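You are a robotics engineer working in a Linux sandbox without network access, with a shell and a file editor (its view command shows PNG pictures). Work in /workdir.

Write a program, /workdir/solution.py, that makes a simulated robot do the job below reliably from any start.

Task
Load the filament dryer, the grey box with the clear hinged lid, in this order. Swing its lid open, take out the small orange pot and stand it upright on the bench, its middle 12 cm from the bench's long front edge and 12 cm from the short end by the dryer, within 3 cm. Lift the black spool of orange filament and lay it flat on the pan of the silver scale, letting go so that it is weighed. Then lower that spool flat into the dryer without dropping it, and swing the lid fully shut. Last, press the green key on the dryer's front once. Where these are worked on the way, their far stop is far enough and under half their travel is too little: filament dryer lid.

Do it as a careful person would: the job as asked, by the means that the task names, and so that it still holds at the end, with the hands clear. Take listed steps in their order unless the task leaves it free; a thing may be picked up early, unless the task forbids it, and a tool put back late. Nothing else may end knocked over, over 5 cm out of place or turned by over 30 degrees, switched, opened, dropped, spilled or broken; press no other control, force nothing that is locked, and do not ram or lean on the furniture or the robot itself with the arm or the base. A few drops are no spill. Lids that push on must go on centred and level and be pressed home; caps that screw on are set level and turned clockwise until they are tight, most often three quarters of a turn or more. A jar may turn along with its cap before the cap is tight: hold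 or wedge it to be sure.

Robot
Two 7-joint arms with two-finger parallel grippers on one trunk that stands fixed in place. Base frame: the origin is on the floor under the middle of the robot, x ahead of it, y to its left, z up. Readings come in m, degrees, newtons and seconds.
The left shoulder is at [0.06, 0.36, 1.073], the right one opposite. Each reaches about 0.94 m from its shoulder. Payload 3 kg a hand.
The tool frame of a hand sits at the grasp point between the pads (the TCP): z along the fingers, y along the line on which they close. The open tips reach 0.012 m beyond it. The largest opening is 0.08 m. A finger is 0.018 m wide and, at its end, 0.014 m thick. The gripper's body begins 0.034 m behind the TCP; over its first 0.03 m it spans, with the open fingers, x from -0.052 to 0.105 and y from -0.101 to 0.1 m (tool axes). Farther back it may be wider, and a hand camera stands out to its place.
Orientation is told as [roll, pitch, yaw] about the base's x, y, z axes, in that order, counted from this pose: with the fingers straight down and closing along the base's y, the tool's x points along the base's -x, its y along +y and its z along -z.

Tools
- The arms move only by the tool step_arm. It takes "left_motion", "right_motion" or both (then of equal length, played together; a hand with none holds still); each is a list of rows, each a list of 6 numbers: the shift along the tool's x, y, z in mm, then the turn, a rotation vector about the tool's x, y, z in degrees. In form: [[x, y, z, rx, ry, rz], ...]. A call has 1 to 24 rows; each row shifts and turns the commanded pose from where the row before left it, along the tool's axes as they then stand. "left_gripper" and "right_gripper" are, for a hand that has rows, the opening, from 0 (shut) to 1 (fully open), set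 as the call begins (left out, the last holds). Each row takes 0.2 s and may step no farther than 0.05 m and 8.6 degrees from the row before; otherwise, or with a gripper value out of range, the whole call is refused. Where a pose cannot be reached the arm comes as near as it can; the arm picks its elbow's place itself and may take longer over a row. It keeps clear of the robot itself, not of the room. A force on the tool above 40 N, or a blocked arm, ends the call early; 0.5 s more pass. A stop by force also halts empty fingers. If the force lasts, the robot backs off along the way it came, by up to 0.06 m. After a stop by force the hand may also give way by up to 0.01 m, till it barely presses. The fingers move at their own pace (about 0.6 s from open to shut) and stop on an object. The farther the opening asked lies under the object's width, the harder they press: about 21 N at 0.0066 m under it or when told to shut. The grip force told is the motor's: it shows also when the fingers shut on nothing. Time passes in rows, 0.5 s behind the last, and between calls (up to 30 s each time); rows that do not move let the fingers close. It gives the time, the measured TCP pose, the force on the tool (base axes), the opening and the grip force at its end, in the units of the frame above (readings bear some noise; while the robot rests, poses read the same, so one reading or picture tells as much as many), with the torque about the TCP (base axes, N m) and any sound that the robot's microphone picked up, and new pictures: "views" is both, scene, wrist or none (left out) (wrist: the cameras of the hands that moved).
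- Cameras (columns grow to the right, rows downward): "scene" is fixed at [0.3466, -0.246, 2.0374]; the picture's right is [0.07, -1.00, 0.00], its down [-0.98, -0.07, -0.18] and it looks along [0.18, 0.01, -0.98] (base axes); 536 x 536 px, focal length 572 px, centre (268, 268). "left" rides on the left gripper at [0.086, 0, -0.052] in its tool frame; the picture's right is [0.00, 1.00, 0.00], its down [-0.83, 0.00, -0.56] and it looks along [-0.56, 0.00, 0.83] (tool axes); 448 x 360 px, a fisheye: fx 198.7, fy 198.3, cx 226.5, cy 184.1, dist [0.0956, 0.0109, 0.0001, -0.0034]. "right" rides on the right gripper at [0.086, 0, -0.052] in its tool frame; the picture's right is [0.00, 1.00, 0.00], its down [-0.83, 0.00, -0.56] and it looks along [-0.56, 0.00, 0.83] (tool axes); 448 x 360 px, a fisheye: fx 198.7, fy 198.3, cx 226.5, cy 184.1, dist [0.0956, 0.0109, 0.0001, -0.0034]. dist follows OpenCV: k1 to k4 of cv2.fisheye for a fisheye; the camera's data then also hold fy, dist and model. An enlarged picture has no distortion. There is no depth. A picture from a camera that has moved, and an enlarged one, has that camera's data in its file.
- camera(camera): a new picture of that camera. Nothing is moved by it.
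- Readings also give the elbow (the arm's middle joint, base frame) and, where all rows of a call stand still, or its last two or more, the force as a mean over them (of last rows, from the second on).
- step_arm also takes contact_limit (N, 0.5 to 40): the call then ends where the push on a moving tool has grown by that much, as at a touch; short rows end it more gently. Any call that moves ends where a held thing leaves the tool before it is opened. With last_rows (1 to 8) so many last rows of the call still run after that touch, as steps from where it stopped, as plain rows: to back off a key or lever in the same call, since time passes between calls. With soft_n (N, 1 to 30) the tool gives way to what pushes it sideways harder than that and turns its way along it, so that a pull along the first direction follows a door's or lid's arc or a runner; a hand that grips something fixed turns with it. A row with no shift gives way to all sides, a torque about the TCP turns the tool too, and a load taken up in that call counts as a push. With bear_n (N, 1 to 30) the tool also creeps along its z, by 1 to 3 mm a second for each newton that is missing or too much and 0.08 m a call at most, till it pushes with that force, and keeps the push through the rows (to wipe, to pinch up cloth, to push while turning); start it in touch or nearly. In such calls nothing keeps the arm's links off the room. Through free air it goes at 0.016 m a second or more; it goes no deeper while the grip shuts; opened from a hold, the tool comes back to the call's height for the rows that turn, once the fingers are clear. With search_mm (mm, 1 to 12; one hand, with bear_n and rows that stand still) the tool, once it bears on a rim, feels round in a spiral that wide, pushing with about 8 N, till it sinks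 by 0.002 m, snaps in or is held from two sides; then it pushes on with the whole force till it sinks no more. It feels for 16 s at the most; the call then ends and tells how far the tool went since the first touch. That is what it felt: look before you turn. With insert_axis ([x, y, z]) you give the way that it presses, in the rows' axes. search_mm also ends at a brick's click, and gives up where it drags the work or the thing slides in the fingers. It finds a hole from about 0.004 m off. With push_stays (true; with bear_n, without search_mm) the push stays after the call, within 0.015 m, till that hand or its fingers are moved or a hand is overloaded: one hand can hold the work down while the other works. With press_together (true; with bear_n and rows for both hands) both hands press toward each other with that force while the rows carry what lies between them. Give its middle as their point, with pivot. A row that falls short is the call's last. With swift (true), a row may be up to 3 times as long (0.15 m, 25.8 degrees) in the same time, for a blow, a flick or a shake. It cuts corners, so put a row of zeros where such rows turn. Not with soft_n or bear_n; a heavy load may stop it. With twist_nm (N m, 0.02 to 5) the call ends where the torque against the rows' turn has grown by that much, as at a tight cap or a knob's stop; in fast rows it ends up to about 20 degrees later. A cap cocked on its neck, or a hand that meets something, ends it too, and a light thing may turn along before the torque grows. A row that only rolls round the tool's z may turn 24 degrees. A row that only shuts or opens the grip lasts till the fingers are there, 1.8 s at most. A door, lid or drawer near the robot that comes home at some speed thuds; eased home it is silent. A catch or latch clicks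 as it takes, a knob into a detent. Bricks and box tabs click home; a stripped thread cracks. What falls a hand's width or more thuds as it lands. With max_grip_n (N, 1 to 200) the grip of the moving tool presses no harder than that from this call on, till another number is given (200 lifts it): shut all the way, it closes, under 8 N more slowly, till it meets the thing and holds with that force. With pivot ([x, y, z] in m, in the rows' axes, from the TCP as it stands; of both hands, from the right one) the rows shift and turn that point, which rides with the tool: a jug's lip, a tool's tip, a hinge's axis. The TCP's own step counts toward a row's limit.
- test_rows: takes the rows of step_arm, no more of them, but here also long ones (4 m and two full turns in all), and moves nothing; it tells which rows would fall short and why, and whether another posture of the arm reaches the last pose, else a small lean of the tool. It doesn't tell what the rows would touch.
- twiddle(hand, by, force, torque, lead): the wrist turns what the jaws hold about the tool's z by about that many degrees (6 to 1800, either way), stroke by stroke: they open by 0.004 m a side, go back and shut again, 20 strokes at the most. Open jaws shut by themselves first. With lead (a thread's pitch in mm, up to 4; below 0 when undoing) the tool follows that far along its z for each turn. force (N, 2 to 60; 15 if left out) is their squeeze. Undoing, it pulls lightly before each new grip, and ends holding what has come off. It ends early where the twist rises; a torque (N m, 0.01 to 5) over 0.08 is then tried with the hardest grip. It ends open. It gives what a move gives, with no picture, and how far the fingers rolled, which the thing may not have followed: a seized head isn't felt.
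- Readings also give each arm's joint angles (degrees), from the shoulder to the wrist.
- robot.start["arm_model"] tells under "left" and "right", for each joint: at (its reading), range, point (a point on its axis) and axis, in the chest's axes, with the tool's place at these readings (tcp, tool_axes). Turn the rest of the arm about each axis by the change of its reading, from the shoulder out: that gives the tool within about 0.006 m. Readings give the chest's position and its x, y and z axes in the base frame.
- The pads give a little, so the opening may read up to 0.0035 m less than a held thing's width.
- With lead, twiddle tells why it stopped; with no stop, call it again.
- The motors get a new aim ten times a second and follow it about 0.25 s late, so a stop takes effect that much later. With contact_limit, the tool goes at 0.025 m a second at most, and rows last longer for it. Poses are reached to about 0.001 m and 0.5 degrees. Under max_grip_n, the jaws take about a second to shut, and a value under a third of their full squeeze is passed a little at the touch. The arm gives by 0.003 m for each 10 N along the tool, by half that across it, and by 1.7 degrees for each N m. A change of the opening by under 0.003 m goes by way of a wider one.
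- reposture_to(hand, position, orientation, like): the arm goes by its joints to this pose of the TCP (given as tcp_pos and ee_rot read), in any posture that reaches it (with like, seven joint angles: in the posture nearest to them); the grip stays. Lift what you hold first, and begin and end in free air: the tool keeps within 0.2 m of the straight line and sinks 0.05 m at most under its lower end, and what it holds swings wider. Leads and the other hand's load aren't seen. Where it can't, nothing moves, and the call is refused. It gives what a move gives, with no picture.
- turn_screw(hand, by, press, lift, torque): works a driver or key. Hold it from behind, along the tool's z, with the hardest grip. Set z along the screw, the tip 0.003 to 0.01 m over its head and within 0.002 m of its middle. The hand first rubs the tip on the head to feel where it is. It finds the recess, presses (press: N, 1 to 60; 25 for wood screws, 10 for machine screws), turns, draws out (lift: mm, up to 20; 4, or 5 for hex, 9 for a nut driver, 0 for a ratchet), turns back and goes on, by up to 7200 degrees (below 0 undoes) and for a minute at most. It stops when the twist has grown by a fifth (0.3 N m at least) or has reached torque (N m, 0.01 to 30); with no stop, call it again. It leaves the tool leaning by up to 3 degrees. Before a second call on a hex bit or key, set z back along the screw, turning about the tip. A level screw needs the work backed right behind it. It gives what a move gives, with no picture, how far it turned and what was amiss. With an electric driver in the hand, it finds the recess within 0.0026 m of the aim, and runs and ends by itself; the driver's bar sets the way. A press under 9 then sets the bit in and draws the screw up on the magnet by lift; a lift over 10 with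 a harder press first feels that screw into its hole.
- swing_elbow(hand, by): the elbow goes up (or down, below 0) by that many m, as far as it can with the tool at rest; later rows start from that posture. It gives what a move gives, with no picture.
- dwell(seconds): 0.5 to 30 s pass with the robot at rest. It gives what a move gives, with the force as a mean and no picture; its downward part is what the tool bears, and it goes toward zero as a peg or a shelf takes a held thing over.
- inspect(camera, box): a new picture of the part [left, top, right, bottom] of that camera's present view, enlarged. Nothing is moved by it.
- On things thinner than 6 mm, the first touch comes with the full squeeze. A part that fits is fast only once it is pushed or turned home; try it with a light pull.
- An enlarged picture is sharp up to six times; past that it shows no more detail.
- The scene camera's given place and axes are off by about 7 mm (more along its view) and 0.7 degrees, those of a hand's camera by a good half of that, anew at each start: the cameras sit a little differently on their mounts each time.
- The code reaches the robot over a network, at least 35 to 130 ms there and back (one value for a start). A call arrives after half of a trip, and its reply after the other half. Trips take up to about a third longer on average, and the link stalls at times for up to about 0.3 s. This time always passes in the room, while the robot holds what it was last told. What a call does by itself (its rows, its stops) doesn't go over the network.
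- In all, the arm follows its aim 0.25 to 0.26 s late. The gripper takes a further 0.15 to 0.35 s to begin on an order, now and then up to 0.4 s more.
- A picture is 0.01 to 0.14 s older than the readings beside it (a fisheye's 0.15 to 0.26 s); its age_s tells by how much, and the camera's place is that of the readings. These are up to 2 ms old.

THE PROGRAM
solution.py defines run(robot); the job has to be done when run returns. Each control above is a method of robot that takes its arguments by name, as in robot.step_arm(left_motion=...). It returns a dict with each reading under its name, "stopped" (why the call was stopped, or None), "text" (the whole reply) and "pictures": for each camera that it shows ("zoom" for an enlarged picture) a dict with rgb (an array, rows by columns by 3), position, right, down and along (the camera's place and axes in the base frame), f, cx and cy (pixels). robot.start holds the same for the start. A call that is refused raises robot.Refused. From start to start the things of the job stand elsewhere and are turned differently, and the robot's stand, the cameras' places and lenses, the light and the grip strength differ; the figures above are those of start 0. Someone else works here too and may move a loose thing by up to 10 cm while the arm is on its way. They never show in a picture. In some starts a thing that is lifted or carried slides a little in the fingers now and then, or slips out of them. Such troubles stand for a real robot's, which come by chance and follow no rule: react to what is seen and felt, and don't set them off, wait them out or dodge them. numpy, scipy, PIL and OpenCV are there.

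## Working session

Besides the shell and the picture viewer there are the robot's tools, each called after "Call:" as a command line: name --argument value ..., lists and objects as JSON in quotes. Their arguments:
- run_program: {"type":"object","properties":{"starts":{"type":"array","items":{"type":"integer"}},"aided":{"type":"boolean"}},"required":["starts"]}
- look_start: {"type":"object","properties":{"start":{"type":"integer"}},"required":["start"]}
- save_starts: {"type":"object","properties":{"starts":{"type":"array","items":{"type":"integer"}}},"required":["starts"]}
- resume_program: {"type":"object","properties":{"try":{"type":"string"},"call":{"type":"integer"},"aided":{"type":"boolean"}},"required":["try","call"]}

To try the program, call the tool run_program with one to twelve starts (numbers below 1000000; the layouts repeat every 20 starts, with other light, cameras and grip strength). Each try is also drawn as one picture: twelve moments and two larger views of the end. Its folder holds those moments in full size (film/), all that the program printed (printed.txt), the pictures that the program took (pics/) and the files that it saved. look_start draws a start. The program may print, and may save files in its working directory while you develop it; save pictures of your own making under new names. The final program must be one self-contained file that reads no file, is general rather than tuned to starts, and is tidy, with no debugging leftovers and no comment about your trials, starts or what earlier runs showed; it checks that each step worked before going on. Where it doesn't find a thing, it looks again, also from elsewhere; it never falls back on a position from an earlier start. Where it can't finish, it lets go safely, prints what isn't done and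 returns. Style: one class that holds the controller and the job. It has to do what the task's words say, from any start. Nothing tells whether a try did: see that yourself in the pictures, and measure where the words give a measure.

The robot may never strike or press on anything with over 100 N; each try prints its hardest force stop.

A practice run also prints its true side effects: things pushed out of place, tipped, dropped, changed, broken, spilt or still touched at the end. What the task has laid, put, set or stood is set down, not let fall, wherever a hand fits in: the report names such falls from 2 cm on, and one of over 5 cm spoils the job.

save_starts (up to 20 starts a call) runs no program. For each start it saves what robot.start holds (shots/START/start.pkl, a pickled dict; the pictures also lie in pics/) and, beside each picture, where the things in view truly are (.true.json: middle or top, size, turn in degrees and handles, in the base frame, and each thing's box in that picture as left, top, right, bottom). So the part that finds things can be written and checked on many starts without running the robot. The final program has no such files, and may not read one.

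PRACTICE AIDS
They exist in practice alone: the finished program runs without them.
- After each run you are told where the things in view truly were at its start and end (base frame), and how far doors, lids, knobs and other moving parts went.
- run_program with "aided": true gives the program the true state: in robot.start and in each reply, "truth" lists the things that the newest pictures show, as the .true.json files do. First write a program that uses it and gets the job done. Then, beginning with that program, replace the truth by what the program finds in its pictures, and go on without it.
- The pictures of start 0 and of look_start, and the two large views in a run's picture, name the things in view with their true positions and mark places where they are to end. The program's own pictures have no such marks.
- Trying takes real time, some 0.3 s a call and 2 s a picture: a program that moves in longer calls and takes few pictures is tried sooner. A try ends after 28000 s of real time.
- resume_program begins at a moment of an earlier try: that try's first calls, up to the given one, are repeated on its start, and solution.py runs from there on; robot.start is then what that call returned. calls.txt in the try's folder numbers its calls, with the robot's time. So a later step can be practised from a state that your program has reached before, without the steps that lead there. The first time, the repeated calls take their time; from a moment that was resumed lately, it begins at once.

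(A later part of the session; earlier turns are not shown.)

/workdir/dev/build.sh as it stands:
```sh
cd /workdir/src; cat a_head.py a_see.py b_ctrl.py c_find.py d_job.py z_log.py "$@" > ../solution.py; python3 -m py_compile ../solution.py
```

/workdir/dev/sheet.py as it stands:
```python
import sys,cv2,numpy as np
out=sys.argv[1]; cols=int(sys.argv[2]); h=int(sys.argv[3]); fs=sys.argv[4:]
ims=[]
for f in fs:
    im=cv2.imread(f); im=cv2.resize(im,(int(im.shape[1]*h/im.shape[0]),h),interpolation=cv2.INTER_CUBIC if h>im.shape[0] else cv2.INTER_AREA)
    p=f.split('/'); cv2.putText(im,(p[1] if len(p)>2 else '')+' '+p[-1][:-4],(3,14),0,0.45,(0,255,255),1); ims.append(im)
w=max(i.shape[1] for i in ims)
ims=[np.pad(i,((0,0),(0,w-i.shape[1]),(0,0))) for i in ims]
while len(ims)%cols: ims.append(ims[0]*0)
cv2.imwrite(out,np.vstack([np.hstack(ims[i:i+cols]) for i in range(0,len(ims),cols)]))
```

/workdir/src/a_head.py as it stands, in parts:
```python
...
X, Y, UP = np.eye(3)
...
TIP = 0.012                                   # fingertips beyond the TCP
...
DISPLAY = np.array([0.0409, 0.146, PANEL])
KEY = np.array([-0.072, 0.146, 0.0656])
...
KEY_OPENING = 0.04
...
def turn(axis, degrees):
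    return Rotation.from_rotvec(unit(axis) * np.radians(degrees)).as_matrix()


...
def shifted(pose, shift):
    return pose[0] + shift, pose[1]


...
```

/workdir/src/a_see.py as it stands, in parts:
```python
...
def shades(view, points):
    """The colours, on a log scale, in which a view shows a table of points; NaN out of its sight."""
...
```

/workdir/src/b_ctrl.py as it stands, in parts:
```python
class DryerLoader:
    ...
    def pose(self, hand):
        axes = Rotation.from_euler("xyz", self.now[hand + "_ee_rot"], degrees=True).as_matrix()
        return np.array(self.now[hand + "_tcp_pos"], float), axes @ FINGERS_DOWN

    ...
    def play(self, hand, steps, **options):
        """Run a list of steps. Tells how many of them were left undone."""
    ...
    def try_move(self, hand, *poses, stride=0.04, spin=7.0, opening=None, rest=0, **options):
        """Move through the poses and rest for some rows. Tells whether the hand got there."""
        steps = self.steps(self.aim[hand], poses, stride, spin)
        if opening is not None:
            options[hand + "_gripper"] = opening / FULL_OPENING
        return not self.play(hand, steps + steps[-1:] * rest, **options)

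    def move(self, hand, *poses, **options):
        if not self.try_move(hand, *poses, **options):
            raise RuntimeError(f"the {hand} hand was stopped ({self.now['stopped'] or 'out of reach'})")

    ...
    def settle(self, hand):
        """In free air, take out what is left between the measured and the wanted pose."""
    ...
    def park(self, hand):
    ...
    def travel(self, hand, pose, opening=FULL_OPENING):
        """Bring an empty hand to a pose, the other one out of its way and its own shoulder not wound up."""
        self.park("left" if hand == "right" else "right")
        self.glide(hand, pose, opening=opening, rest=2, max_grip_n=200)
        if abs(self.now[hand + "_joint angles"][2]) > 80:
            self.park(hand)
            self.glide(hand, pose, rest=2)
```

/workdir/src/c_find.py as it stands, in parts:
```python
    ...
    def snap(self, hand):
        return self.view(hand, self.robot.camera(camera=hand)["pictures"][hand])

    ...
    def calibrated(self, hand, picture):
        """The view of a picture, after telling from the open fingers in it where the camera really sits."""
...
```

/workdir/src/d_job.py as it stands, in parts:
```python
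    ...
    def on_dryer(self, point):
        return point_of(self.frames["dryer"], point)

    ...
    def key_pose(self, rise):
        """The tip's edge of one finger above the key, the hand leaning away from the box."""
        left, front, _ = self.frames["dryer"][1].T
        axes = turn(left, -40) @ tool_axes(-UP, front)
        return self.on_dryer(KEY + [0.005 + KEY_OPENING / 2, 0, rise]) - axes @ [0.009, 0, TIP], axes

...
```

Call:
resume_program --try "035_start5" --call 141

```text
start 5: the program ran to its end; ended at 1577 s after 1508 calls; force stops 2, the hardest at 40 N; side effects: none; picture: runs/043_start5/film.png
truly, at the start (base frame, m): filament dryer lid middle [0.901, -0.434, 0.879], turned to -0.0 degrees (shut 0.0, open 100.0); printed desiccant pot middle [0.877, -0.41, 0.824], turned -135.0 degrees; bench front strip top [1.004, 0.552, 0.76], turned -135.0 degrees; part-used orange filament spool middle [0.708, 0.274, 0.792], turned -173.0 degrees; kitchen scale pan top [0.819, -0.041, 0.778], turned -135.0 degrees; filament dryer well top [0.905, -0.438, 0.794], turned -135.0 degrees; filament dryer key middle [0.752, -0.387, 0.823], slid to -0.0 (shut 0.0, open 0.003)
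truly, at the end (base frame, m): filament dryer lid middle [0.901, -0.434, 0.879], turned to -0.0 degrees (shut 0.0, open 100.0); printed desiccant pot middle [0.412, -0.029, 0.79], turned -113.0 degrees; bench front strip top [1.004, 0.552, 0.76], turned -135.0 degrees; part-used orange filament spool middle [0.907, -0.438, 0.826], turned 118.0 degrees; kitchen scale pan top [0.819, -0.041, 0.778], turned -135.0 degrees; filament dryer key middle [0.752, -0.387, 0.823], slid to -0.0 (shut 0.0, open 0.003); marker pen cap middle [0.703, -0.329, 0.769], turned 51.0 degrees; marker pen middle [0.737, -0.287, 0.769], turned 51.0 degrees; filament dryer middle [0.891, -0.424, 0.812], turned -135.0 degrees; printed bracket middle [0.845, -0.223, 0.78], turned -84.0 degrees; printed knob middle [0.658, -0.064, 0.772], turned -33.0 degrees; kitchen scale middle [0.806, -0.028, 0.769], turned -135.0 degrees; cleaning cloth middle [0.587, -0.212, 0.763], its own corners [[0.58, -0.104, 0.761], [0.575, -0.109, 0.763], [0.579, -0.111, 0.764], [0.583, -0.111, 0.766]], 27% lying open; printed bracket middle [0.909, -0.173, 0.78], turned -101.0 degrees; printed test axle middle [0.856, 0.163, 0.782], turned -135.0 degrees; printed gear middle [0.962, -0.113, 0.768], turned -118.0 degrees
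truly, parts that move: filament dryer lid turns from 0 (shut) to 100 (open) degrees: -0 at the start, -0 to -0 on the way, -0 at the end; filament dryer key slides from 0 (shut) to 3 (open) mm: -0 at the start, -0 to 3 on the way, -0 at the end; kitchen scale tare button slides from 0 (shut) to 2 (open) mm: -0 at the start, -0 to -0 on the way, -0 at the end
s1 ......[M2 dz0.8 off].[M1 dz-0.6 on]....[M1 dz0.2 on].[M1 dz1.3 off].[M2 dz-1.3 on]..[M1 dz-0.9 on]........[M2 dz0.7 on]...[M2 dz-1.0 off]......[M2 dz-1.3 off][M2 dz0.5 off][M2 dz-0.6 off].[M2 dz1.1 on][M1 dz-0.5 on]..[M1 dz0.3 on][M1 dz0.1 on][M1 dz-0.3 on][M1 dz1.1 on][M1 dz-1.2 on][M1 dz-0.4 on].0[M1 dz1.2 on]2[M2 dz0.4 off]. F [1.3 4.  9.6] like 0.76 0.99
s2 [M1 dz0.5 on][M1 dz0.6 on]......[M1 dz0.5 on][M1 dz0.9 on]......[M1 dz1.3 on]..[M1 dz-1.0 on][M1 dz1.0 on]2.....[M1 dz0.4 on][M1 dz1.4 on]........[M2 dz0.4 on][M1 dz-0.7 on]....[M1 dz-1.3 on][M1 dz-0.0 on]......................[M1 dz-1.1 on][M1 dz0.9 on]...........[M2 dz-0.1 off].......[M1 dz-1.4 on][M1 dz-1.0 on]2......... F [ 3.5  7.3 12.9] like 0.76 0.98
s4 [M1 dz-1.3 on][M1 dz-1.0 on].[M1 dz1.3 off].....[M2 dz1.3 on][M1 dz-0.0 on][M1 dz0.5 on][M1 dz-1.3 on][M1 dz-0.3 on][M1 dz-0.7 on][M1 dz-1.1 on][M1 dz-0.6 on]............[M1 dz-1.0 on][M1 dz-0.9 on].................[M2 dz-0.3 off].........[M2 dz-0.6 on][M1 dz-0.9 on]....[M1 dz1.1 on]2.....[M2 dz0.6 on][M1 dz-0.6 on].[M2 dz0.8 off][M2 dz0.4 off]..............[M2 dz0.6 off]...[M2 dz-1.3 on][M1 dz0.7 on][M1 dz1.0 on]... F [ 3.2  7.3 13.1] like 0.76 0.99
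s6 .........[M1 dz-0.7 on]2...[M1 dz0.8 on][M1 dz1.4 on][M1 dz-0.8 on]....[M2 dz-0.6 on][M1 dz-1.3 on]...........[M2 dz1.2 off]....[M2 dz1.2 off].........[M1 dz-1.3 on][M1 dz0.1 on]......2.......[M2 dz1.1 on][M3 dz1.0 on]..[M1 dz-0.7 on][M1 dz0.1 on]......[M1 dz-0.7 on][M1 dz-0.6 on]..[M1 dz-0.6 on][M1 dz-0.1 on]....[M1 dz-0.6 on][M1 dz0.0 on]......[M2 dz-1.1 on][M1 dz1.1 on]... F [ 3.2  7.4 40. ] like 0.76 0.99
```

```bash
cd /workdir; ls runs/043_start5/pics/*zoom.png | wc -l; python3 dev/sheet.py /tmp/s.png 6 230 $(ls runs/043_start5/pics/*zoom.png | sort -t/ -k4 -n | sed -n '161,184p')
```

```text
361
```

View /tmp/s.png

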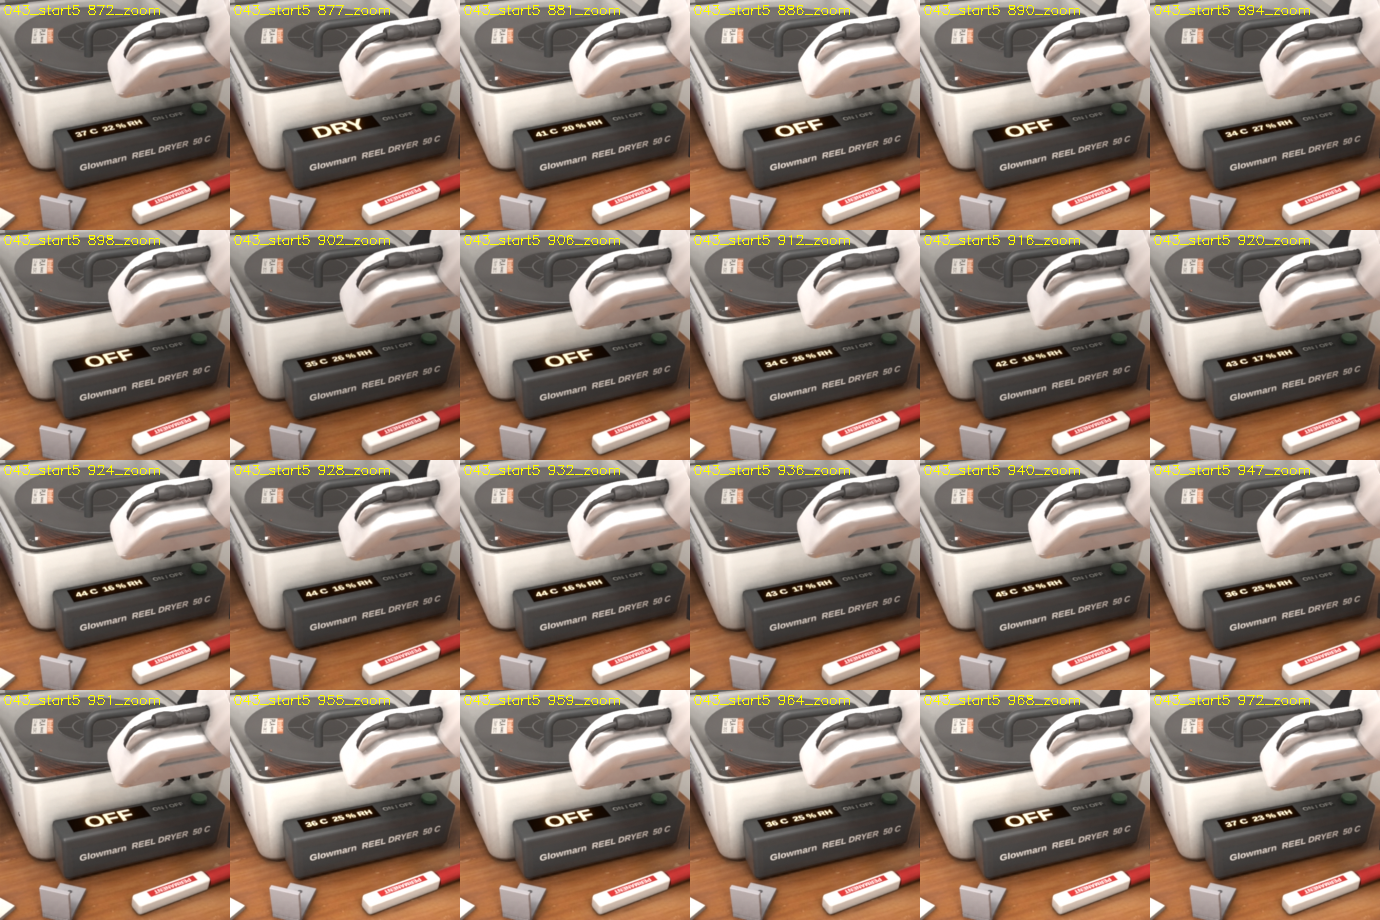

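```bash
cd /workdir; cat > dev/e47.py <<'E'


def run(robot):
    import json
    s=DryerLoader(robot); h='right'; s.bench_z=0.76
    T={t['name']:t for t in robot.start['truth']}
    c=np.array(T['filament dryer well']['top']); c[2]=0.76
    s.frames['dryer']=c,turn(UP,45)
    s.calibrated(h,robot.start['pictures'][h])
    rng=np.random.default_rng(int(abs(robot.start['right_tcp_pos'][0])*1e4+abs(robot.start['left_tcp_pos'][1])*1e4))
    s.park(h); s.travel(h,s.key_pose(0.05),KEY_OPENING); s.settle(h)
    grid = DISPLAY + np.arange(-42, 43)[None, :, None] * 0.001 * X + np.arange(-11, 12)[:, None, None] * 0.001 * Y
    def bright():
        g=np.exp(np.nan_to_num(shades(s.snap(h), c + grid @ turn(UP,45).T)[...,1]))-20
        return int(((g>130).sum(1)>6).sum())
    def clicks(): return ''.join(l for l in s.now['text'].split('\n') if 'heard' in l).count('click')
    big=bright(); on=False; rec=[]
    def split(stride,depth=0.0065):
        def fn(P):
            ok=s.try_move(h,P(-depth),stride=stride); return ok
        return fn
    def bear(P):
        s.play(h,[s.aim[h]]*7,bear_n=6,insert_axis=(s.aim[h][1].T @ -UP).tolist()); s.aim[h]=s.pose(h); return True
    styles={'bear':bear,'s2':split(0.002),'s3':split(0.003),'s4':split(0.0042)}
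    for k in range(44):
        tag=list(styles)[k%4]
        off=np.r_[rng.normal(0,0.001,2),rng.uniform(-0.001,0.001)]
        P=lambda rise: shifted(s.key_pose(rise),off)
        s.move(h,P(0.006),stride=0.006,rest=1); c0=clicks()
        if k%3==0: s.settle(h)
        p0=s.now['right_tcp_pos']
        ok=styles[tag](P); c1=clicks(); p=s.now['right_tcp_pos']; F=s.now['right_ft_force']
        s.move(h,P(0.05),stride=0.03); c2=clicks()
        b=bright(); new=b<0.72*big
        rec.append(dict(tag=tag,ok=ok,hit=bool(new!=on),clicks=[c0,c1,c2],b=b,big=big,p0=p0,p=p,F=F,off=off.tolist())); on=new
        json.dump(rec,open('rec.json','w'))
E
bash dev/build.sh ../dev/e47.py
```

```text
(no output)
```

Call:
run_program --starts '[0,1,2,4,5,6,7,9,10,11]' --aided true

```text
start 0: the program ran to its end; ended at 260 s after 203 calls; force stops 0; side effects: none; picture: runs/044_start0/film.png
truly, at the start (base frame, m): filament dryer lid middle [0.866, -0.47, 0.879], turned to -0.0 degrees (shut 0.0, open 100.0); printed desiccant pot middle [0.842, -0.445, 0.824], turned -135.0 degrees; bench front strip top [0.969, 0.516, 0.76], turned -135.0 degrees; part-used orange filament spool middle [0.543, 0.109, 0.792], turned 171.0 degrees; kitchen scale pan top [0.783, -0.076, 0.778], turned -135.0 degrees; filament dryer well top [0.87, -0.474, 0.794], turned -135.0 degrees; filament dryer key middle [0.716, -0.422, 0.823], slid to -0.0 (shut 0.0, open 0.003)
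truly, at the end (base frame, m): filament dryer lid middle [0.866, -0.47, 0.879], turned to -0.0 degrees (shut 0.0, open 100.0); printed desiccant pot middle [0.842, -0.445, 0.824], turned -135.0 degrees; bench front strip top [0.969, 0.516, 0.76], turned -135.0 degrees; part-used orange filament spool middle [0.543, 0.109, 0.792], turned 171.0 degrees; kitchen scale pan top [0.783, -0.076, 0.778], turned -135.0 degrees; filament dryer well top [0.87, -0.474, 0.794], turned -135.0 degrees; filament dryer key middle [0.716, -0.422, 0.823], slid to -0.0 (shut 0.0, open 0.003); marker pen cap middle [0.667, -0.365, 0.769], turned 51.0 degrees; marker pen middle [0.702, -0.322, 0.769], turned 51.0 degrees; filament dryer middle [0.856, -0.459, 0.812], turned -135.0 degrees; printed bracket middle [0.81, -0.258, 0.78], turned -84.0 degrees; cleaning cloth middle [0.552, -0.247, 0.763], its own corners [[0.545, -0.14, 0.761], [0.54, -0.144, 0.763], [0.543, -0.146, 0.764], [0.548, -0.147, 0.766]], 27% lying open; printed bracket middle [0.873, -0.208, 0.78], turned -101.0 degrees; printed gear middle [0.926, -0.148, 0.768], turned -118.0 degrees; filament dryer cord middle [1.042, -0.515, 0.791]; printed knob middle [0.622, -0.099, 0.772], turned -33.0 degrees
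truly, parts that move: filament dryer lid turns from 0 (shut) to 100 (open) degrees: -0 at the start, -0 to -0 on the way, -0 at the end; filament dryer key slides from 0 (shut) to 3 (open) mm: -0 at the start, -0 to 3 on the way, -0 at the end

start 1: the program ran to its end; ended at 268 s after 208 calls; force stops 0; side effects: none; picture: runs/044_start1/film.png
truly, at the start (base frame, m): filament dryer lid middle [0.901, -0.434, 0.879], turned to -0.0 degrees (shut 0.0, open 100.0); printed desiccant pot middle [0.877, -0.41, 0.824], turned -135.0 degrees; bench front strip top [1.004, 0.552, 0.76], turned -135.0 degrees; part-used orange filament spool middle [0.62, 0.18, 0.792], turned -155.0 degrees; kitchen scale pan top [0.819, -0.041, 0.778], turned -135.0 degrees; filament dryer well top [0.905, -0.438, 0.794], turned -135.0 degrees; filament dryer key middle [0.752, -0.387, 0.823], slid to -0.0 (shut 0.0, open 0.003)
truly, at the end (base frame, m): filament dryer lid middle [0.901, -0.434, 0.879], turned to -0.0 degrees (shut 0.0, open 100.0); printed desiccant pot middle [0.877, -0.41, 0.824], turned -135.0 degrees; bench front strip top [1.004, 0.552, 0.76], turned -135.0 degrees; part-used orange filament spool middle [0.62, 0.18, 0.792], turned -155.0 degrees; kitchen scale pan top [0.819, -0.041, 0.778], turned -135.0 degrees; filament dryer well top [0.905, -0.438, 0.794], turned -135.0 degrees; filament dryer key middle [0.752, -0.387, 0.823], slid to -0.0 (shut 0.0, open 0.003); marker pen cap middle [0.703, -0.33, 0.769], turned 51.0 degrees; marker pen middle [0.737, -0.287, 0.769], turned 51.0 degrees; filament dryer middle [0.891, -0.424, 0.812], turned -135.0 degrees; printed bracket middle [0.845, -0.223, 0.78], turned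 -84.0 degrees; cleaning cloth middle [0.587, -0.212, 0.763], its own corners [[0.58, -0.104, 0.761], [0.575, -0.109, 0.763], [0.579, -0.111, 0.764], [0.583, -0.111, 0.766]], 27% lying open; printed bracket middle [0.909, -0.173, 0.78], turned -101.0 degrees; printed gear middle [0.962, -0.113, 0.768], turned -118.0 degrees; printed knob middle [0.658, -0.064, 0.772], turned -33.0 degrees; kitchen scale middle [0.806, -0.028, 0.769], turned -135.0 degrees
truly, parts that move: filament dryer lid turns from 0 (shut) to 100 (open) degrees: -0 at the start, -0 to -0 on the way, -0 at the end; filament dryer key slides from 0 (shut) to 3 (open) mm: -0 at the start, -0 to 3 on the way, -0 at the end

start 2: the program ran to its end; ended at 265 s after 208 calls; force stops 0; side effects: none; picture: runs/044_start2/film.png
truly, at the start (base frame, m): filament dryer lid middle [0.901, -0.434, 0.879], turned to -0.0 degrees (shut 0.0, open 100.0); printed desiccant pot middle [0.877, -0.41, 0.824], turned -135.0 degrees; bench front strip top [1.004, 0.552, 0.76], turned -135.0 degrees; part-used orange filament spool middle [0.633, 0.22, 0.792], turned 21.0 degrees; kitchen scale pan top [0.819, -0.041, 0.778], turned -135.0 degrees; filament dryer well top [0.905, -0.438, 0.794], turned -135.0 degrees; filament dryer key middle [0.752, -0.387, 0.823], slid to -0.0 (shut 0.0, open 0.003)
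truly, at the end (base frame, m): filament dryer lid middle [0.901, -0.434, 0.879], turned to -0.0 degrees (shut 0.0, open 100.0); printed desiccant pot middle [0.877, -0.41, 0.824], turned -135.0 degrees; bench front strip top [1.004, 0.552, 0.76], turned -135.0 degrees; part-used orange filament spool middle [0.633, 0.22, 0.792], turned 21.0 degrees; kitchen scale pan top [0.819, -0.041, 0.778], turned -135.0 degrees; filament dryer well top [0.905, -0.438, 0.794], turned -135.0 degrees; filament dryer key middle [0.752, -0.387, 0.823], slid to -0.0 (shut 0.0, open 0.003); marker pen cap middle [0.703, -0.329, 0.769], turned 51.0 degrees; marker pen middle [0.737, -0.287, 0.769], turned 51.0 degrees; filament dryer middle [0.891, -0.424, 0.812], turned -135.0 degrees; printed bracket middle [0.845, -0.223, 0.78], turned -84.0 degrees; cleaning cloth middle [0.587, -0.212, 0.763], its own corners [[0.58, -0.104, 0.761], [0.575, -0.109, 0.763], [0.579, -0.111, 0.764], [0.583, -0.111, 0.766]], 27% lying open; printed bracket middle [0.909, -0.173, 0.78], turned -101.0 degrees; filament dryer cord middle [1.077, -0.48, 0.791]; printed gear middle [0.962, -0.113, 0.768], turned -118.0 degrees; printed knob middle [0.658, -0.064, 0.772], turned -33.0 degrees
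truly, parts that move: filament dryer lid turns from 0 (shut) to 100 (open) degrees: -0 at the start, -0 to -0 on the way, -0 at the end; filament dryer key slides from 0 (shut) to 3 (open) mm: -0 at the start, -0 to 3 on the way, -0 at the end

start 4: the program ran to its end; ended at 274 s after 206 calls; force stops 0; side effects: none; picture: runs/044_start4/film.png
truly, at the start (base frame, m): filament dryer lid middle [0.866, -0.47, 0.879], turned to -0.0 degrees (shut 0.0, open 100.0); printed desiccant pot middle [0.842, -0.445, 0.824], turned -135.0 degrees; bench front strip top [0.969, 0.516, 0.76], turned -135.0 degrees; part-used orange filament spool middle [0.601, 0.157, 0.792], turned 134.0 degrees; kitchen scale pan top [0.783, -0.076, 0.778], turned -135.0 degrees; filament dryer well top [0.87, -0.474, 0.794], turned -135.0 degrees; filament dryer key middle [0.716, -0.422, 0.823], slid to -0.0 (shut 0.0, open 0.003)
truly, at the end (base frame, m): filament dryer lid middle [0.866, -0.47, 0.879], turned to -0.0 degrees (shut 0.0, open 100.0); printed desiccant pot middle [0.842, -0.445, 0.824], turned -135.0 degrees; bench front strip top [0.969, 0.516, 0.76], turned -135.0 degrees; part-used orange filament spool middle [0.601, 0.157, 0.792], turned 134.0 degrees; kitchen scale pan top [0.783, -0.076, 0.778], turned -135.0 degrees; filament dryer well top [0.87, -0.474, 0.794], turned -135.0 degrees; filament dryer key middle [0.716, -0.422, 0.823], slid to -0.0 (shut 0.0, open 0.003); marker pen cap middle [0.667, -0.365, 0.769], turned 51.0 degrees; marker pen middle [0.702, -0.322, 0.769], turned 51.0 degrees; filament dryer middle [0.856, -0.459, 0.812], turned -135.0 degrees; printed bracket middle [0.81, -0.258, 0.78], turned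 -84.0 degrees; cleaning cloth middle [0.552, -0.247, 0.763], its own corners [[0.545, -0.14, 0.761], [0.54, -0.144, 0.763], [0.543, -0.146, 0.764], [0.548, -0.147, 0.766]], 27% lying open; printed bracket middle [0.873, -0.208, 0.78], turned -101.0 degrees; printed gear middle [0.926, -0.148, 0.768], turned -118.0 degrees; filament dryer cord middle [1.042, -0.515, 0.791]; printed knob middle [0.622, -0.099, 0.772], turned -33.0 degrees
truly, parts that move: filament dryer lid turns from 0 (shut) to 100 (open) degrees: -0 at the start, -0 to -0 on the way, -0 at the end; filament dryer key slides from 0 (shut) to 3 (open) mm: -0 at the start, -0 to 3 on the way, -0 at the end

start 5: the program ran to its end; ended at 265 s after 205 calls; force stops 0; side effects: none; picture: runs/044_start5/film.png
truly, at the start (base frame, m): filament dryer lid middle [0.901, -0.434, 0.879], turned to -0.0 degrees (shut 0.0, open 100.0); printed desiccant pot middle [0.877, -0.41, 0.824], turned -135.0 degrees; bench front strip top [1.004, 0.552, 0.76], turned -135.0 degrees; part-used orange filament spool middle [0.708, 0.274, 0.792], turned -173.0 degrees; kitchen scale pan top [0.819, -0.041, 0.778], turned -135.0 degrees; filament dryer well top [0.905, -0.438, 0.794], turned -135.0 degrees; filament dryer key middle [0.752, -0.387, 0.823], slid to -0.0 (shut 0.0, open 0.003)
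truly, at the end (base frame, m): filament dryer lid middle [0.901, -0.434, 0.879], turned to -0.0 degrees (shut 0.0, open 100.0); printed desiccant pot middle [0.877, -0.41, 0.824], turned -135.0 degrees; bench front strip top [1.004, 0.552, 0.76], turned -135.0 degrees; part-used orange filament spool middle [0.708, 0.274, 0.792], turned -173.0 degrees; kitchen scale pan top [0.819, -0.041, 0.778], turned -135.0 degrees; filament dryer well top [0.905, -0.438, 0.794], turned -135.0 degrees; filament dryer key middle [0.752, -0.387, 0.823], slid to -0.0 (shut 0.0, open 0.003); marker pen cap middle [0.703, -0.329, 0.769], turned 51.0 degrees; marker pen middle [0.737, -0.287, 0.769], turned 51.0 degrees; filament dryer middle [0.891, -0.424, 0.812], turned -135.0 degrees; printed bracket middle [0.845, -0.223, 0.78], turned -84.0 degrees; cleaning cloth middle [0.587, -0.212, 0.763], its own corners [[0.58, -0.104, 0.761], [0.575, -0.109, 0.763], [0.579, -0.111, 0.764], [0.583, -0.111, 0.766]], 27% lying open; printed bracket middle [0.909, -0.173, 0.78], turned -101.0 degrees; printed gear middle [0.962, -0.113, 0.768], turned -118.0 degrees; printed knob middle [0.658, -0.064, 0.772], turned -33.0 degrees; filament dryer cord middle [1.077, -0.48, 0.791]
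truly, parts that move: filament dryer lid turns from 0 (shut) to 100 (open) degrees: -0 at the start, -0 to -0 on the way, -0 at the end; filament dryer key slides from 0 (shut) to 3 (open) mm: -0 at the start, -0 to 3 on the way, -0 at the end

start 6: the program crashed; ended at 0 s after 0 calls; force stops 0; side effects: none; picture: runs/044_start6/film.png
truly, at the start (base frame, m): filament dryer lid middle [0.901, -0.434, 0.879], turned to -0.0 degrees (shut 0.0, open 100.0); printed desiccant pot middle [0.877, -0.41, 0.824], turned -135.0 degrees; bench front strip top [1.004, 0.552, 0.76], turned -135.0 degrees; part-used orange filament spool middle [0.584, 0.157, 0.792], turned -141.0 degrees; kitchen scale pan top [0.819, -0.041, 0.778], turned -135.0 degrees; filament dryer key middle [0.752, -0.387, 0.823], slid to -0.0 (shut 0.0, open 0.003)
truly, at the end (base frame, m): filament dryer lid middle [0.901, -0.434, 0.879], turned to -0.0 degrees (shut 0.0, open 100.0); printed desiccant pot middle [0.877, -0.41, 0.824], turned -135.0 degrees; bench front strip top [1.004, 0.552, 0.76], turned -135.0 degrees; part-used orange filament spool middle [0.584, 0.157, 0.792], turned -141.0 degrees; kitchen scale pan top [0.819, -0.041, 0.778], turned -135.0 degrees; filament dryer key middle [0.752, -0.387, 0.823], slid to -0.0 (shut 0.0, open 0.003)
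truly, parts that move: filament dryer lid turns from 0 (shut) to 100 (open) degrees: -0 at the start, -0 to -0 on the way, -0 at the end; filament dryer key slides from 0 (shut) to 3 (open) mm: -0 at the start, -0 to -0 on the way, -0 at the end
Traceback (most recent call last):
  File "solution.py", line 987, in run
    c=np.array(T['filament dryer well']['top']); c[2]=0.76
               ~^^^^^^^^^^^^^^^^^^^^^^^
KeyError: 'filament dryer well'

start 7: the program ran to its end; ended at 289 s after 208 calls; force stops 1, the hardest at 40 N; side effects: none; picture: runs/044_start7/film.png
truly, at the start (base frame, m): filament dryer lid middle [0.901, -0.434, 0.879], turned to -0.0 degrees (shut 0.0, open 100.0); printed desiccant pot middle [0.877, -0.41, 0.824], turned -135.0 degrees; bench front strip top [1.004, 0.552, 0.76], turned -135.0 degrees; part-used orange filament spool middle [0.529, 0.109, 0.792], turned -52.0 degrees; kitchen scale pan top [0.819, -0.041, 0.778], turned -135.0 degrees; filament dryer well top [0.905, -0.438, 0.794], turned -135.0 degrees; filament dryer key middle [0.752, -0.387, 0.823], slid to -0.0 (shut 0.0, open 0.003)
truly, at the end (base frame, m): filament dryer lid middle [0.901, -0.434, 0.879], turned to -0.0 degrees (shut 0.0, open 100.0); printed desiccant pot middle [0.877, -0.41, 0.824], turned -135.0 degrees; bench front strip top [1.004, 0.552, 0.76], turned -135.0 degrees; part-used orange filament spool middle [0.529, 0.109, 0.792], turned -52.0 degrees; kitchen scale pan top [0.819, -0.041, 0.778], turned -135.0 degrees; filament dryer well top [0.905, -0.438, 0.794], turned -135.0 degrees; filament dryer key middle [0.752, -0.387, 0.823], slid to -0.0 (shut 0.0, open 0.003); marker pen cap middle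 [0.703, -0.33, 0.769], turned 51.0 degrees; marker pen middle [0.737, -0.287, 0.769], turned 51.0 degrees; filament dryer middle [0.891, -0.424, 0.812], turned -135.0 degrees; printed bracket middle [0.845, -0.223, 0.78], turned -84.0 degrees; cleaning cloth middle [0.587, -0.212, 0.763], its own corners [[0.58, -0.104, 0.761], [0.575, -0.109, 0.763], [0.579, -0.111, 0.764], [0.583, -0.111, 0.766]], 27% lying open; printed bracket middle [0.909, -0.173, 0.78], turned -101.0 degrees; printed knob middle [0.658, -0.064, 0.772], turned -33.0 degrees; printed gear middle [0.962, -0.113, 0.768], turned -118.0 degrees; filament dryer cord middle [1.077, -0.48, 0.791]
truly, parts that move: filament dryer lid turns from 0 (shut) to 100 (open) degrees: -0 at the start, -0 to -0 on the way, -0 at the end; filament dryer key slides from 0 (shut) to 3 (open) mm: -0 at the start, -0 to 3 on the way, -0 at the end

start 9: the program ran to its end; ended at 290 s after 217 calls; force stops 0; side effects: none; picture: runs/044_start9/film.png
truly, at the start (base frame, m): filament dryer lid middle [0.901, -0.505, 0.879], turned to -0.0 degrees (shut 0.0, open 100.0); printed desiccant pot middle [0.877, -0.481, 0.824], turned -135.0 degrees; bench front strip top [1.004, 0.481, 0.76], turned -135.0 degrees; part-used orange filament spool middle [0.705, 0.214, 0.792], turned -162.0 degrees; kitchen scale pan top [0.819, -0.112, 0.778], turned -135.0 degrees; filament dryer well top [0.905, -0.509, 0.794], turned -135.0 degrees; filament dryer key middle [0.752, -0.457, 0.823], slid to -0.0 (shut 0.0, open 0.003)
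truly, at the end (base frame, m): filament dryer lid middle [0.901, -0.505, 0.879], turned to -0.0 degrees (shut 0.0, open 100.0); printed desiccant pot middle [0.877, -0.481, 0.824], turned -135.0 degrees; bench front strip top [1.004, 0.481, 0.76], turned -135.0 degrees; part-used orange filament spool middle [0.705, 0.214, 0.792], turned -162.0 degrees; kitchen scale pan top [0.819, -0.112, 0.778], turned -135.0 degrees; filament dryer well top [0.905, -0.509, 0.794], turned -135.0 degrees; filament dryer key middle [0.752, -0.457, 0.823], slid to -0.0 (shut 0.0, open 0.003); marker pen cap middle [0.703, -0.4, 0.769], turned 51.0 degrees; marker pen middle [0.737, -0.358, 0.769], turned 51.0 degrees; filament dryer middle [0.891, -0.495, 0.812], turned -135.0 degrees; printed bracket middle [0.845, -0.293, 0.78], turned -84.0 degrees; cleaning cloth middle [0.587, -0.283, 0.763], its own corners [[0.58, -0.175, 0.761], [0.575, -0.179, 0.763], [0.579, -0.181, 0.764], [0.583, -0.182, 0.766]], 27% lying open; printed bracket middle [0.909, -0.244, 0.78], turned -101.0 degrees; printed gear middle [0.962, -0.184, 0.768], turned -118.0 degrees; filament dryer cord middle [1.077, -0.551, 0.791]; printed knob middle [0.658, -0.134, 0.772], turned -33.0 degrees
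truly, parts that move: filament dryer lid turns from 0 (shut) to 100 (open) degrees: -0 at the start, -0 to -0 on the way, -0 at the end; filament dryer key slides from 0 (shut) to 3 (open) mm: -0 at the start, -0 to 3 on the way, -0 at the end

start 10: the program ran to its end; ended at 280 s after 214 calls; force stops 0; side effects: none; picture: runs/044_start10/film.png
truly, at the start (base frame, m): filament dryer lid middle [0.901, -0.434, 0.879], turned to -0.0 degrees (shut 0.0, open 100.0); printed desiccant pot middle [0.877, -0.41, 0.824], turned -135.0 degrees; bench front strip top [1.004, 0.552, 0.76], turned -135.0 degrees; part-used orange filament spool middle [0.682, 0.198, 0.792], turned 46.0 degrees; kitchen scale pan top [0.819, -0.041, 0.778], turned -135.0 degrees; filament dryer well top [0.905, -0.438, 0.794], turned -135.0 degrees; filament dryer key middle [0.752, -0.387, 0.823], slid to -0.0 (shut 0.0, open 0.003)
truly, at the end (base frame, m): filament dryer lid middle [0.901, -0.434, 0.879], turned to -0.0 degrees (shut 0.0, open 100.0); printed desiccant pot middle [0.877, -0.41, 0.824], turned -135.0 degrees; bench front strip top [1.004, 0.552, 0.76], turned -135.0 degrees; part-used orange filament spool middle [0.682, 0.198, 0.792], turned 46.0 degrees; kitchen scale pan top [0.819, -0.041, 0.778], turned -135.0 degrees; filament dryer well top [0.905, -0.438, 0.794], turned -135.0 degrees; filament dryer key middle [0.752, -0.387, 0.823], slid to -0.0 (shut 0.0, open 0.003); marker pen cap middle [0.703, -0.33, 0.769], turned 51.0 degrees; marker pen middle [0.737, -0.287, 0.769], turned 51.0 degrees; filament dryer middle [0.891, -0.424, 0.812], turned -135.0 degrees; printed bracket middle [0.845, -0.223, 0.78], turned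 -84.0 degrees; cleaning cloth middle [0.587, -0.212, 0.763], its own corners [[0.58, -0.104, 0.761], [0.575, -0.109, 0.763], [0.579, -0.111, 0.764], [0.583, -0.111, 0.766]], 27% lying open; printed bracket middle [0.909, -0.173, 0.78], turned -101.0 degrees; printed gear middle [0.962, -0.113, 0.768], turned -118.0 degrees; filament dryer cord middle [1.077, -0.48, 0.791]; printed knob middle [0.658, -0.064, 0.772], turned -33.0 degrees
truly, parts that move: filament dryer lid turns from 0 (shut) to 100 (open) degrees: -0 at the start, -0 to -0 on the way, -0 at the end; filament dryer key slides from 0 (shut) to 3 (open) mm: -0 at the start, -0 to 3 on the way, -0 at the end

start 11: the program ran to its end; ended at 268 s after 203 calls; force stops 0; side effects: none; picture: runs/044_start11/film.png
truly, at the start (base frame, m): filament dryer lid middle [0.866, -0.47, 0.879], turned to -0.0 degrees (shut 0.0, open 100.0); printed desiccant pot middle [0.841, -0.445, 0.824], turned -135.0 degrees; bench front strip top [0.969, 0.516, 0.76], turned -135.0 degrees; part-used orange filament spool middle [0.565, 0.172, 0.792], turned 122.0 degrees; kitchen scale pan top [0.783, -0.076, 0.778], turned -135.0 degrees; filament dryer well top [0.87, -0.474, 0.794], turned -135.0 degrees; filament dryer key middle [0.716, -0.422, 0.823], slid to -0.0 (shut 0.0, open 0.003)
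truly, at the end (base frame, m): filament dryer lid middle [0.866, -0.47, 0.879], turned to -0.0 degrees (shut 0.0, open 100.0); printed desiccant pot middle [0.842, -0.446, 0.824], turned -135.0 degrees; bench front strip top [0.969, 0.516, 0.76], turned -135.0 degrees; part-used orange filament spool middle [0.565, 0.172, 0.792], turned 122.0 degrees; kitchen scale pan top [0.783, -0.076, 0.778], turned -135.0 degrees; filament dryer well top [0.87, -0.474, 0.794], turned -135.0 degrees; filament dryer key middle [0.716, -0.422, 0.823], slid to -0.0 (shut 0.0, open 0.003); marker pen cap middle [0.667, -0.365, 0.769], turned 51.0 degrees; marker pen middle [0.702, -0.323, 0.769], turned 51.0 degrees; filament dryer middle [0.856, -0.46, 0.812], turned -135.0 degrees; printed bracket middle [0.81, -0.258, 0.78], turned -84.0 degrees; cleaning cloth middle [0.552, -0.247, 0.763], its own corners [[0.545, -0.14, 0.761], [0.54, -0.144, 0.763], [0.543, -0.146, 0.764], [0.548, -0.147, 0.766]], 27% lying open; printed bracket middle [0.873, -0.209, 0.78], turned -101.0 degrees; filament dryer cord middle [1.041, -0.515, 0.791]; printed gear middle [0.926, -0.148, 0.768], turned -118.0 degrees; printed knob middle [0.622, -0.099, 0.772], turned -33.0 degrees
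truly, parts that move: filament dryer lid turns from 0 (shut) to 100 (open) degrees: -0 at the start, -0 to -0 on the way, -0 at the end; filament dryer key slides from 0 (shut) to 3 (open) mm: -0 at the start, -0 to 3 on the way, -0 at the end
```

```bash
cd /workdir; cat > dev/keystat.py <<'E'
import sys,glob,json,numpy as np,collections
R=collections.defaultdict(list)
for f in sorted(glob.glob('runs/'+sys.argv[1]+'*/rec.json')):
    r=json.load(open(f)); print(f[5:-9], r[0]['big'], sorted(collections.Counter(x['b'] for x in r).items()))
    for x in r:
        R[x['tag']].append(x)
        if not x['hit'] or sum(x['clicks'])!=1 or not x['ok']: print('   ',x['tag'],x['hit'],x['ok'],x['clicks'],x['b'],x['p0'],x['p'],x['F'])
for t,r in R.items(): print(t,len(r),'miss',sum(not x['hit'] for x in r),'multi',sum(sum(x['clicks'])>1 for x in r),'F',np.percentile([x['F'][2] for x in r],[0,50,100]))
E
python3 dev/keystat.py 044
```

```text
044_start0 14 [(4, 1), (5, 2), (6, 3), (7, 4), (8, 7), (9, 5), (11, 1), (12, 3), (13, 3), (14, 7), (15, 5), (17, 3)]
    s3 False True [0, 1, 0] 14 [0.7341, -0.4015, 0.8458] [0.7346, -0.4015, 0.8372] [-0.1, -1.7, 7.5]
044_start1 14 [(6, 3), (8, 3), (9, 18), (11, 1), (12, 3), (13, 5), (14, 2), (15, 3), (16, 5), (17, 1)]
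    s2 False True [0, 1, 0] 8 [0.767, -0.3685, 0.8433] [0.7677, -0.3672, 0.8373] [-2.6, 0.5, 12.5]
    s3 False True [0, 2, 0] 9 [0.769, -0.3668, 0.8462] [0.7692, -0.3663, 0.8372] [-0.5, -1.2, 7.5]
    s4 False True [0, 2, 0] 9 [0.768, -0.3655, 0.8474] [0.7685, -0.3653, 0.8371] [-2.4, -1.1, 5.5]
044_start10 14 [(4, 1), (6, 2), (7, 2), (8, 6), (9, 10), (10, 1), (12, 1), (13, 1), (14, 3), (15, 6), (16, 7), (17, 3), (18, 1)]
    s2 True True [0, 2, 0] 16 [0.7688, -0.3681, 0.8444] [0.7675, -0.368, 0.8375] [-2.4, -0.3, 9.5]
    bear False True [0, 1, 0] 14 [0.7659, -0.3657, 0.8469] [0.7665, -0.3658, 0.8372] [-0.9, -1.2, 5.3]
    s4 False True [0, 1, 0] 12 [0.7673, -0.3666, 0.8463] [0.7683, -0.3665, 0.8372] [-1.0, -0.6, 6.1]
    s2 False True [0, 1, 0] 7 [0.7692, -0.3663, 0.8437] [0.7688, -0.3658, 0.8371] [-1.9, 0.7, 11.4]
    s3 False True [0, 1, 0] 9 [0.7702, -0.3688, 0.8434] [0.7702, -0.3688, 0.8371] [-1.5, -1.9, 13.9]
    s4 False True [0, 1, 0] 9 [0.7677, -0.3669, 0.8461] [0.7687, -0.3675, 0.8374] [1.2, -4.5, 8.4]
    s2 False True [0, 1, 0] 16 [0.7667, -0.3664, 0.844] [0.7649, -0.3672, 0.8371] [-1.3, -0.7, 9.5]
    s3 False True [0, 2, 0] 18 [0.7681, -0.3683, 0.8438] [0.7668, -0.368, 0.8373] [-2.3, -1.1, 13.9]
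044_start11 16 [(7, 1), (8, 1), (9, 10), (10, 10), (14, 1), (15, 5), (16, 6), (17, 3), (18, 4), (19, 3)]
    bear False True [0, 2, 0] 17 [0.7315, -0.4054, 0.8477] [0.7312, -0.4052, 0.8375] [-0.7, 0.2, 5.9]
    s3 True True [0, 2, 0] 19 [0.7322, -0.4029, 0.8441] [0.7325, -0.4037, 0.8374] [-0.2, 0.5, 11.0]
    s3 False True [0, 2, 0] 9 [0.7334, -0.403, 0.8439] [0.7331, -0.4025, 0.8371] [-1.9, -1.0, 11.5]
044_start2 14 [(5, 2), (6, 2), (7, 5), (8, 7), (9, 5), (11, 1), (12, 5), (13, 2), (14, 3), (15, 5), (16, 4), (17, 3)]
    s3 False True [0, 2, 0] 15 [0.7668, -0.3678, 0.8444] [0.7671, -0.368, 0.8373] [-1.3, -0.9, 9.9]
    s2 False True [0, 2, 0] 12 [0.7676, -0.367, 0.8433] [0.7677, -0.3673, 0.8372] [1.2, -1.5, 13.8]
    s4 False True [0, 2, 0] 8 [0.7692, -0.3679, 0.8467] [0.7699, -0.3682, 0.8373] [1.2, 0.0, 5.5]
    s4 False True [0, 1, 0] 14 [0.7682, -0.3682, 0.8477] [0.7689, -0.3691, 0.8376] [-1.2, 0.6, 6.3]
044_start4 14 [(6, 1), (8, 10), (9, 9), (10, 4), (13, 2), (14, 4), (15, 7), (16, 7)]
    s4 False True [0, 1, 0] 8 [0.7336, -0.403, 0.8459] [0.7342, -0.4035, 0.8375] [-2.2, 0.3, 8.1]
    s3 False True [0, 1, 0] 9 [0.732, -0.4032, 0.8456] [0.7325, -0.4032, 0.8373] [-0.7, 1.3, 7.9]
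    s2 False True [0, 1, 0] 8 [0.7322, -0.4045, 0.8454] [0.7323, -0.4044, 0.8375] [-1.6, -0.5, 9.5]
044_start5 14 [(6, 2), (7, 1), (8, 6), (9, 11), (10, 1), (11, 1), (12, 2), (13, 2), (14, 4), (15, 6), (16, 5), (17, 3)]
    s2 False True [0, 1, 0] 8 [0.7694, -0.3675, 0.8464] [0.7699, -0.367, 0.8372] [-1.4, -1.1, 7.4]
    s4 False True [0, 1, 0] 15 [0.765, -0.3681, 0.8474] [0.7649, -0.3675, 0.8373] [-1.3, -0.5, 3.3]
    bear False True [0, 1, 0] 15 [0.7663, -0.3695, 0.8468] [0.7665, -0.3697, 0.8376] [-0.7, -0.1, 6.0]
    s2 False True [0, 2, 0] 15 [0.7663, -0.368, 0.8437] [0.7666, -0.3684, 0.8372] [-4.5, -0.8, 11.5]
044_start7 14 [(6, 4), (7, 8), (8, 9), (9, 2), (13, 11), (14, 8), (15, 2)]
    s2 False True [0, 1, 0] 7 [0.7674, -0.3672, 0.8446] [0.7673, -0.3668, 0.8372] [-3.7, 1.7, 11.0]
    s4 False True [0, 2, 0] 15 [0.7672, -0.3681, 0.8468] [0.7683, -0.3672, 0.8373] [-1.9, -0.4, 6.3]
    s4 False False [0, 3, 0] 8 [0.7658, -0.3676, 0.847] [0.7664, -0.3663, 0.8379] [-0.6, 0.6, 3.7]
044_start9 14 [(3, 1), (4, 1), (5, 2), (6, 5), (7, 4), (8, 5), (9, 4), (11, 1), (12, 1), (13, 9), (14, 8), (15, 1), (16, 2)]
    s3 False True [0, 1, 0] 16 [0.7672, -0.4376, 0.8436] [0.768, -0.4379, 0.8373] [0.0, -2.4, 12.1]
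    bear False True [0, 1, 0] 7 [0.7678, -0.4387, 0.8458] [0.7677, -0.4385, 0.8375] [-0.6, 0.2, 5.8]
    s3 False True [0, 2, 0] 14 [0.7681, -0.438, 0.8463] [0.7676, -0.439, 0.8377] [-0.4, 0.4, 4.6]
    s2 False True [0, 2, 0] 14 [0.7659, -0.4401, 0.8448] [0.7659, -0.4408, 0.8376] [-0.9, -1.8, 10.4]
    s2 False True [0, 2, 0] 8 [0.7683, -0.4378, 0.845] [0.769, -0.4384, 0.8374] [-2.5, -0.6, 11.0]
bear 99 miss 4 multi 1 F [4.  6.  7.2]
s2 99 miss 10 multi 5 F [ 4.  10.4 14.7]
s3 99 miss 9 multi 6 F [ 1.5  7.5 14.3]
s4 99 miss 9 multi 4 F [ 2.9  6.5 10.9]
```

```bash
cd /workdir; cat > dev/e48.py <<'E'


def run(robot):
    import json
    s=DryerLoader(robot); h='right'; s.bench_z=0.76
    T={t['name']:t for t in robot.start['truth']}
    c=np.array(T['filament dryer lid']['centre'])+[0.0042,-0.0042,0]; c[2]=0.76
    s.frames['dryer']=c,turn(UP,45); left,front,_=turn(UP,45).T
    s.calibrated(h,robot.start['pictures'][h])
    rng=np.random.default_rng(int(abs(robot.start['right_tcp_pos'][0])*1e4+abs(robot.start['left_tcp_pos'][1])*1e4))
    s.park(h); s.travel(h,s.key_pose(0.05),KEY_OPENING); s.settle(h)
    grid = DISPLAY + np.arange(-42, 43)[None, :, None] * 0.001 * X + np.arange(-11, 12)[:, None, None] * 0.001 * Y
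    def bright():
        g=np.exp(np.nan_to_num(shades(s.snap(h), c + grid @ turn(UP,45).T)[...,1]))-20
        return int(((g>130).sum(1)>6).sum())
    def clicks(): return ''.join(l for l in s.now['text'].split('\n') if 'heard' in l).count('click')
    big=bright(); on=False; rec=[]
    def geo(roll,corner):
        axes=turn(front,-roll)@s.key_pose(0)[1]
        return lambda rise,off: (s.on_dryer(KEY+rise*UP)+off-axes@corner,axes)
    def slow(P,op): return s.try_move(h,P(-0.0065),stride=0.0015)
    def finger(P,op): return s.try_move(h,s.aim[h],opening=0.044,rest=2)
    styles={'outer':(geo(15,[0.009,-0.0287,TIP]),0.04,0.006,slow),
            'inner':(geo(15,[0.009,0.02,TIP]),0.04,0.006,slow),
            'shut':(geo(15,[0.009,-0.0087,TIP]),0.0,0.006,slow),
            'finger':(geo(35,[0.009,-0.0237,TIP]),0.01,-0.002,finger)}
    for k in range(48):
        tag=list(styles)[k%4]; G,op,r0,act=styles[tag]
        off=np.r_[rng.normal(0,0.001,2),rng.uniform(-0.001,0.001)]
        P=lambda rise: G(rise,off)
        s.move(h,P(0.035),opening=op); s.move(h,P(r0),stride=0.006,rest=1,contact_limit=8); c0=clicks()
        s.settle(h); c0+=clicks()
        p0=s.now['right_tcp_pos']
        ok=act(P,op); c1=clicks(); p=s.now['right_tcp_pos']; F=s.now['right_ft_force']; w=s.now['right_opening']; c2=0
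        if tag=='finger': s.try_move(h,s.aim[h],opening=op,rest=2); c2=clicks()
        s.move(h,P(0.04),s.key_pose(0.05),stride=0.03); c2+=clicks()
        b=bright(); new=b<0.72*big
        rec.append(dict(tag=tag,ok=ok,hit=bool(new!=on),clicks=[c0,c1,c2],b=b,big=big,p0=p0,p=p,F=F,w=w,off=off.tolist())); on=new
        json.dump(rec,open('rec.json','w'))
E
python3 -c "
import json,glob
print([t for t in json.load(open(glob.glob('shots/0/pics/*scene.true.json')[0])) if 'lid' in str(t)][:1])" | cut -c1-400
bash dev/build.sh ../dev/e48.py
```

```text
[]
```

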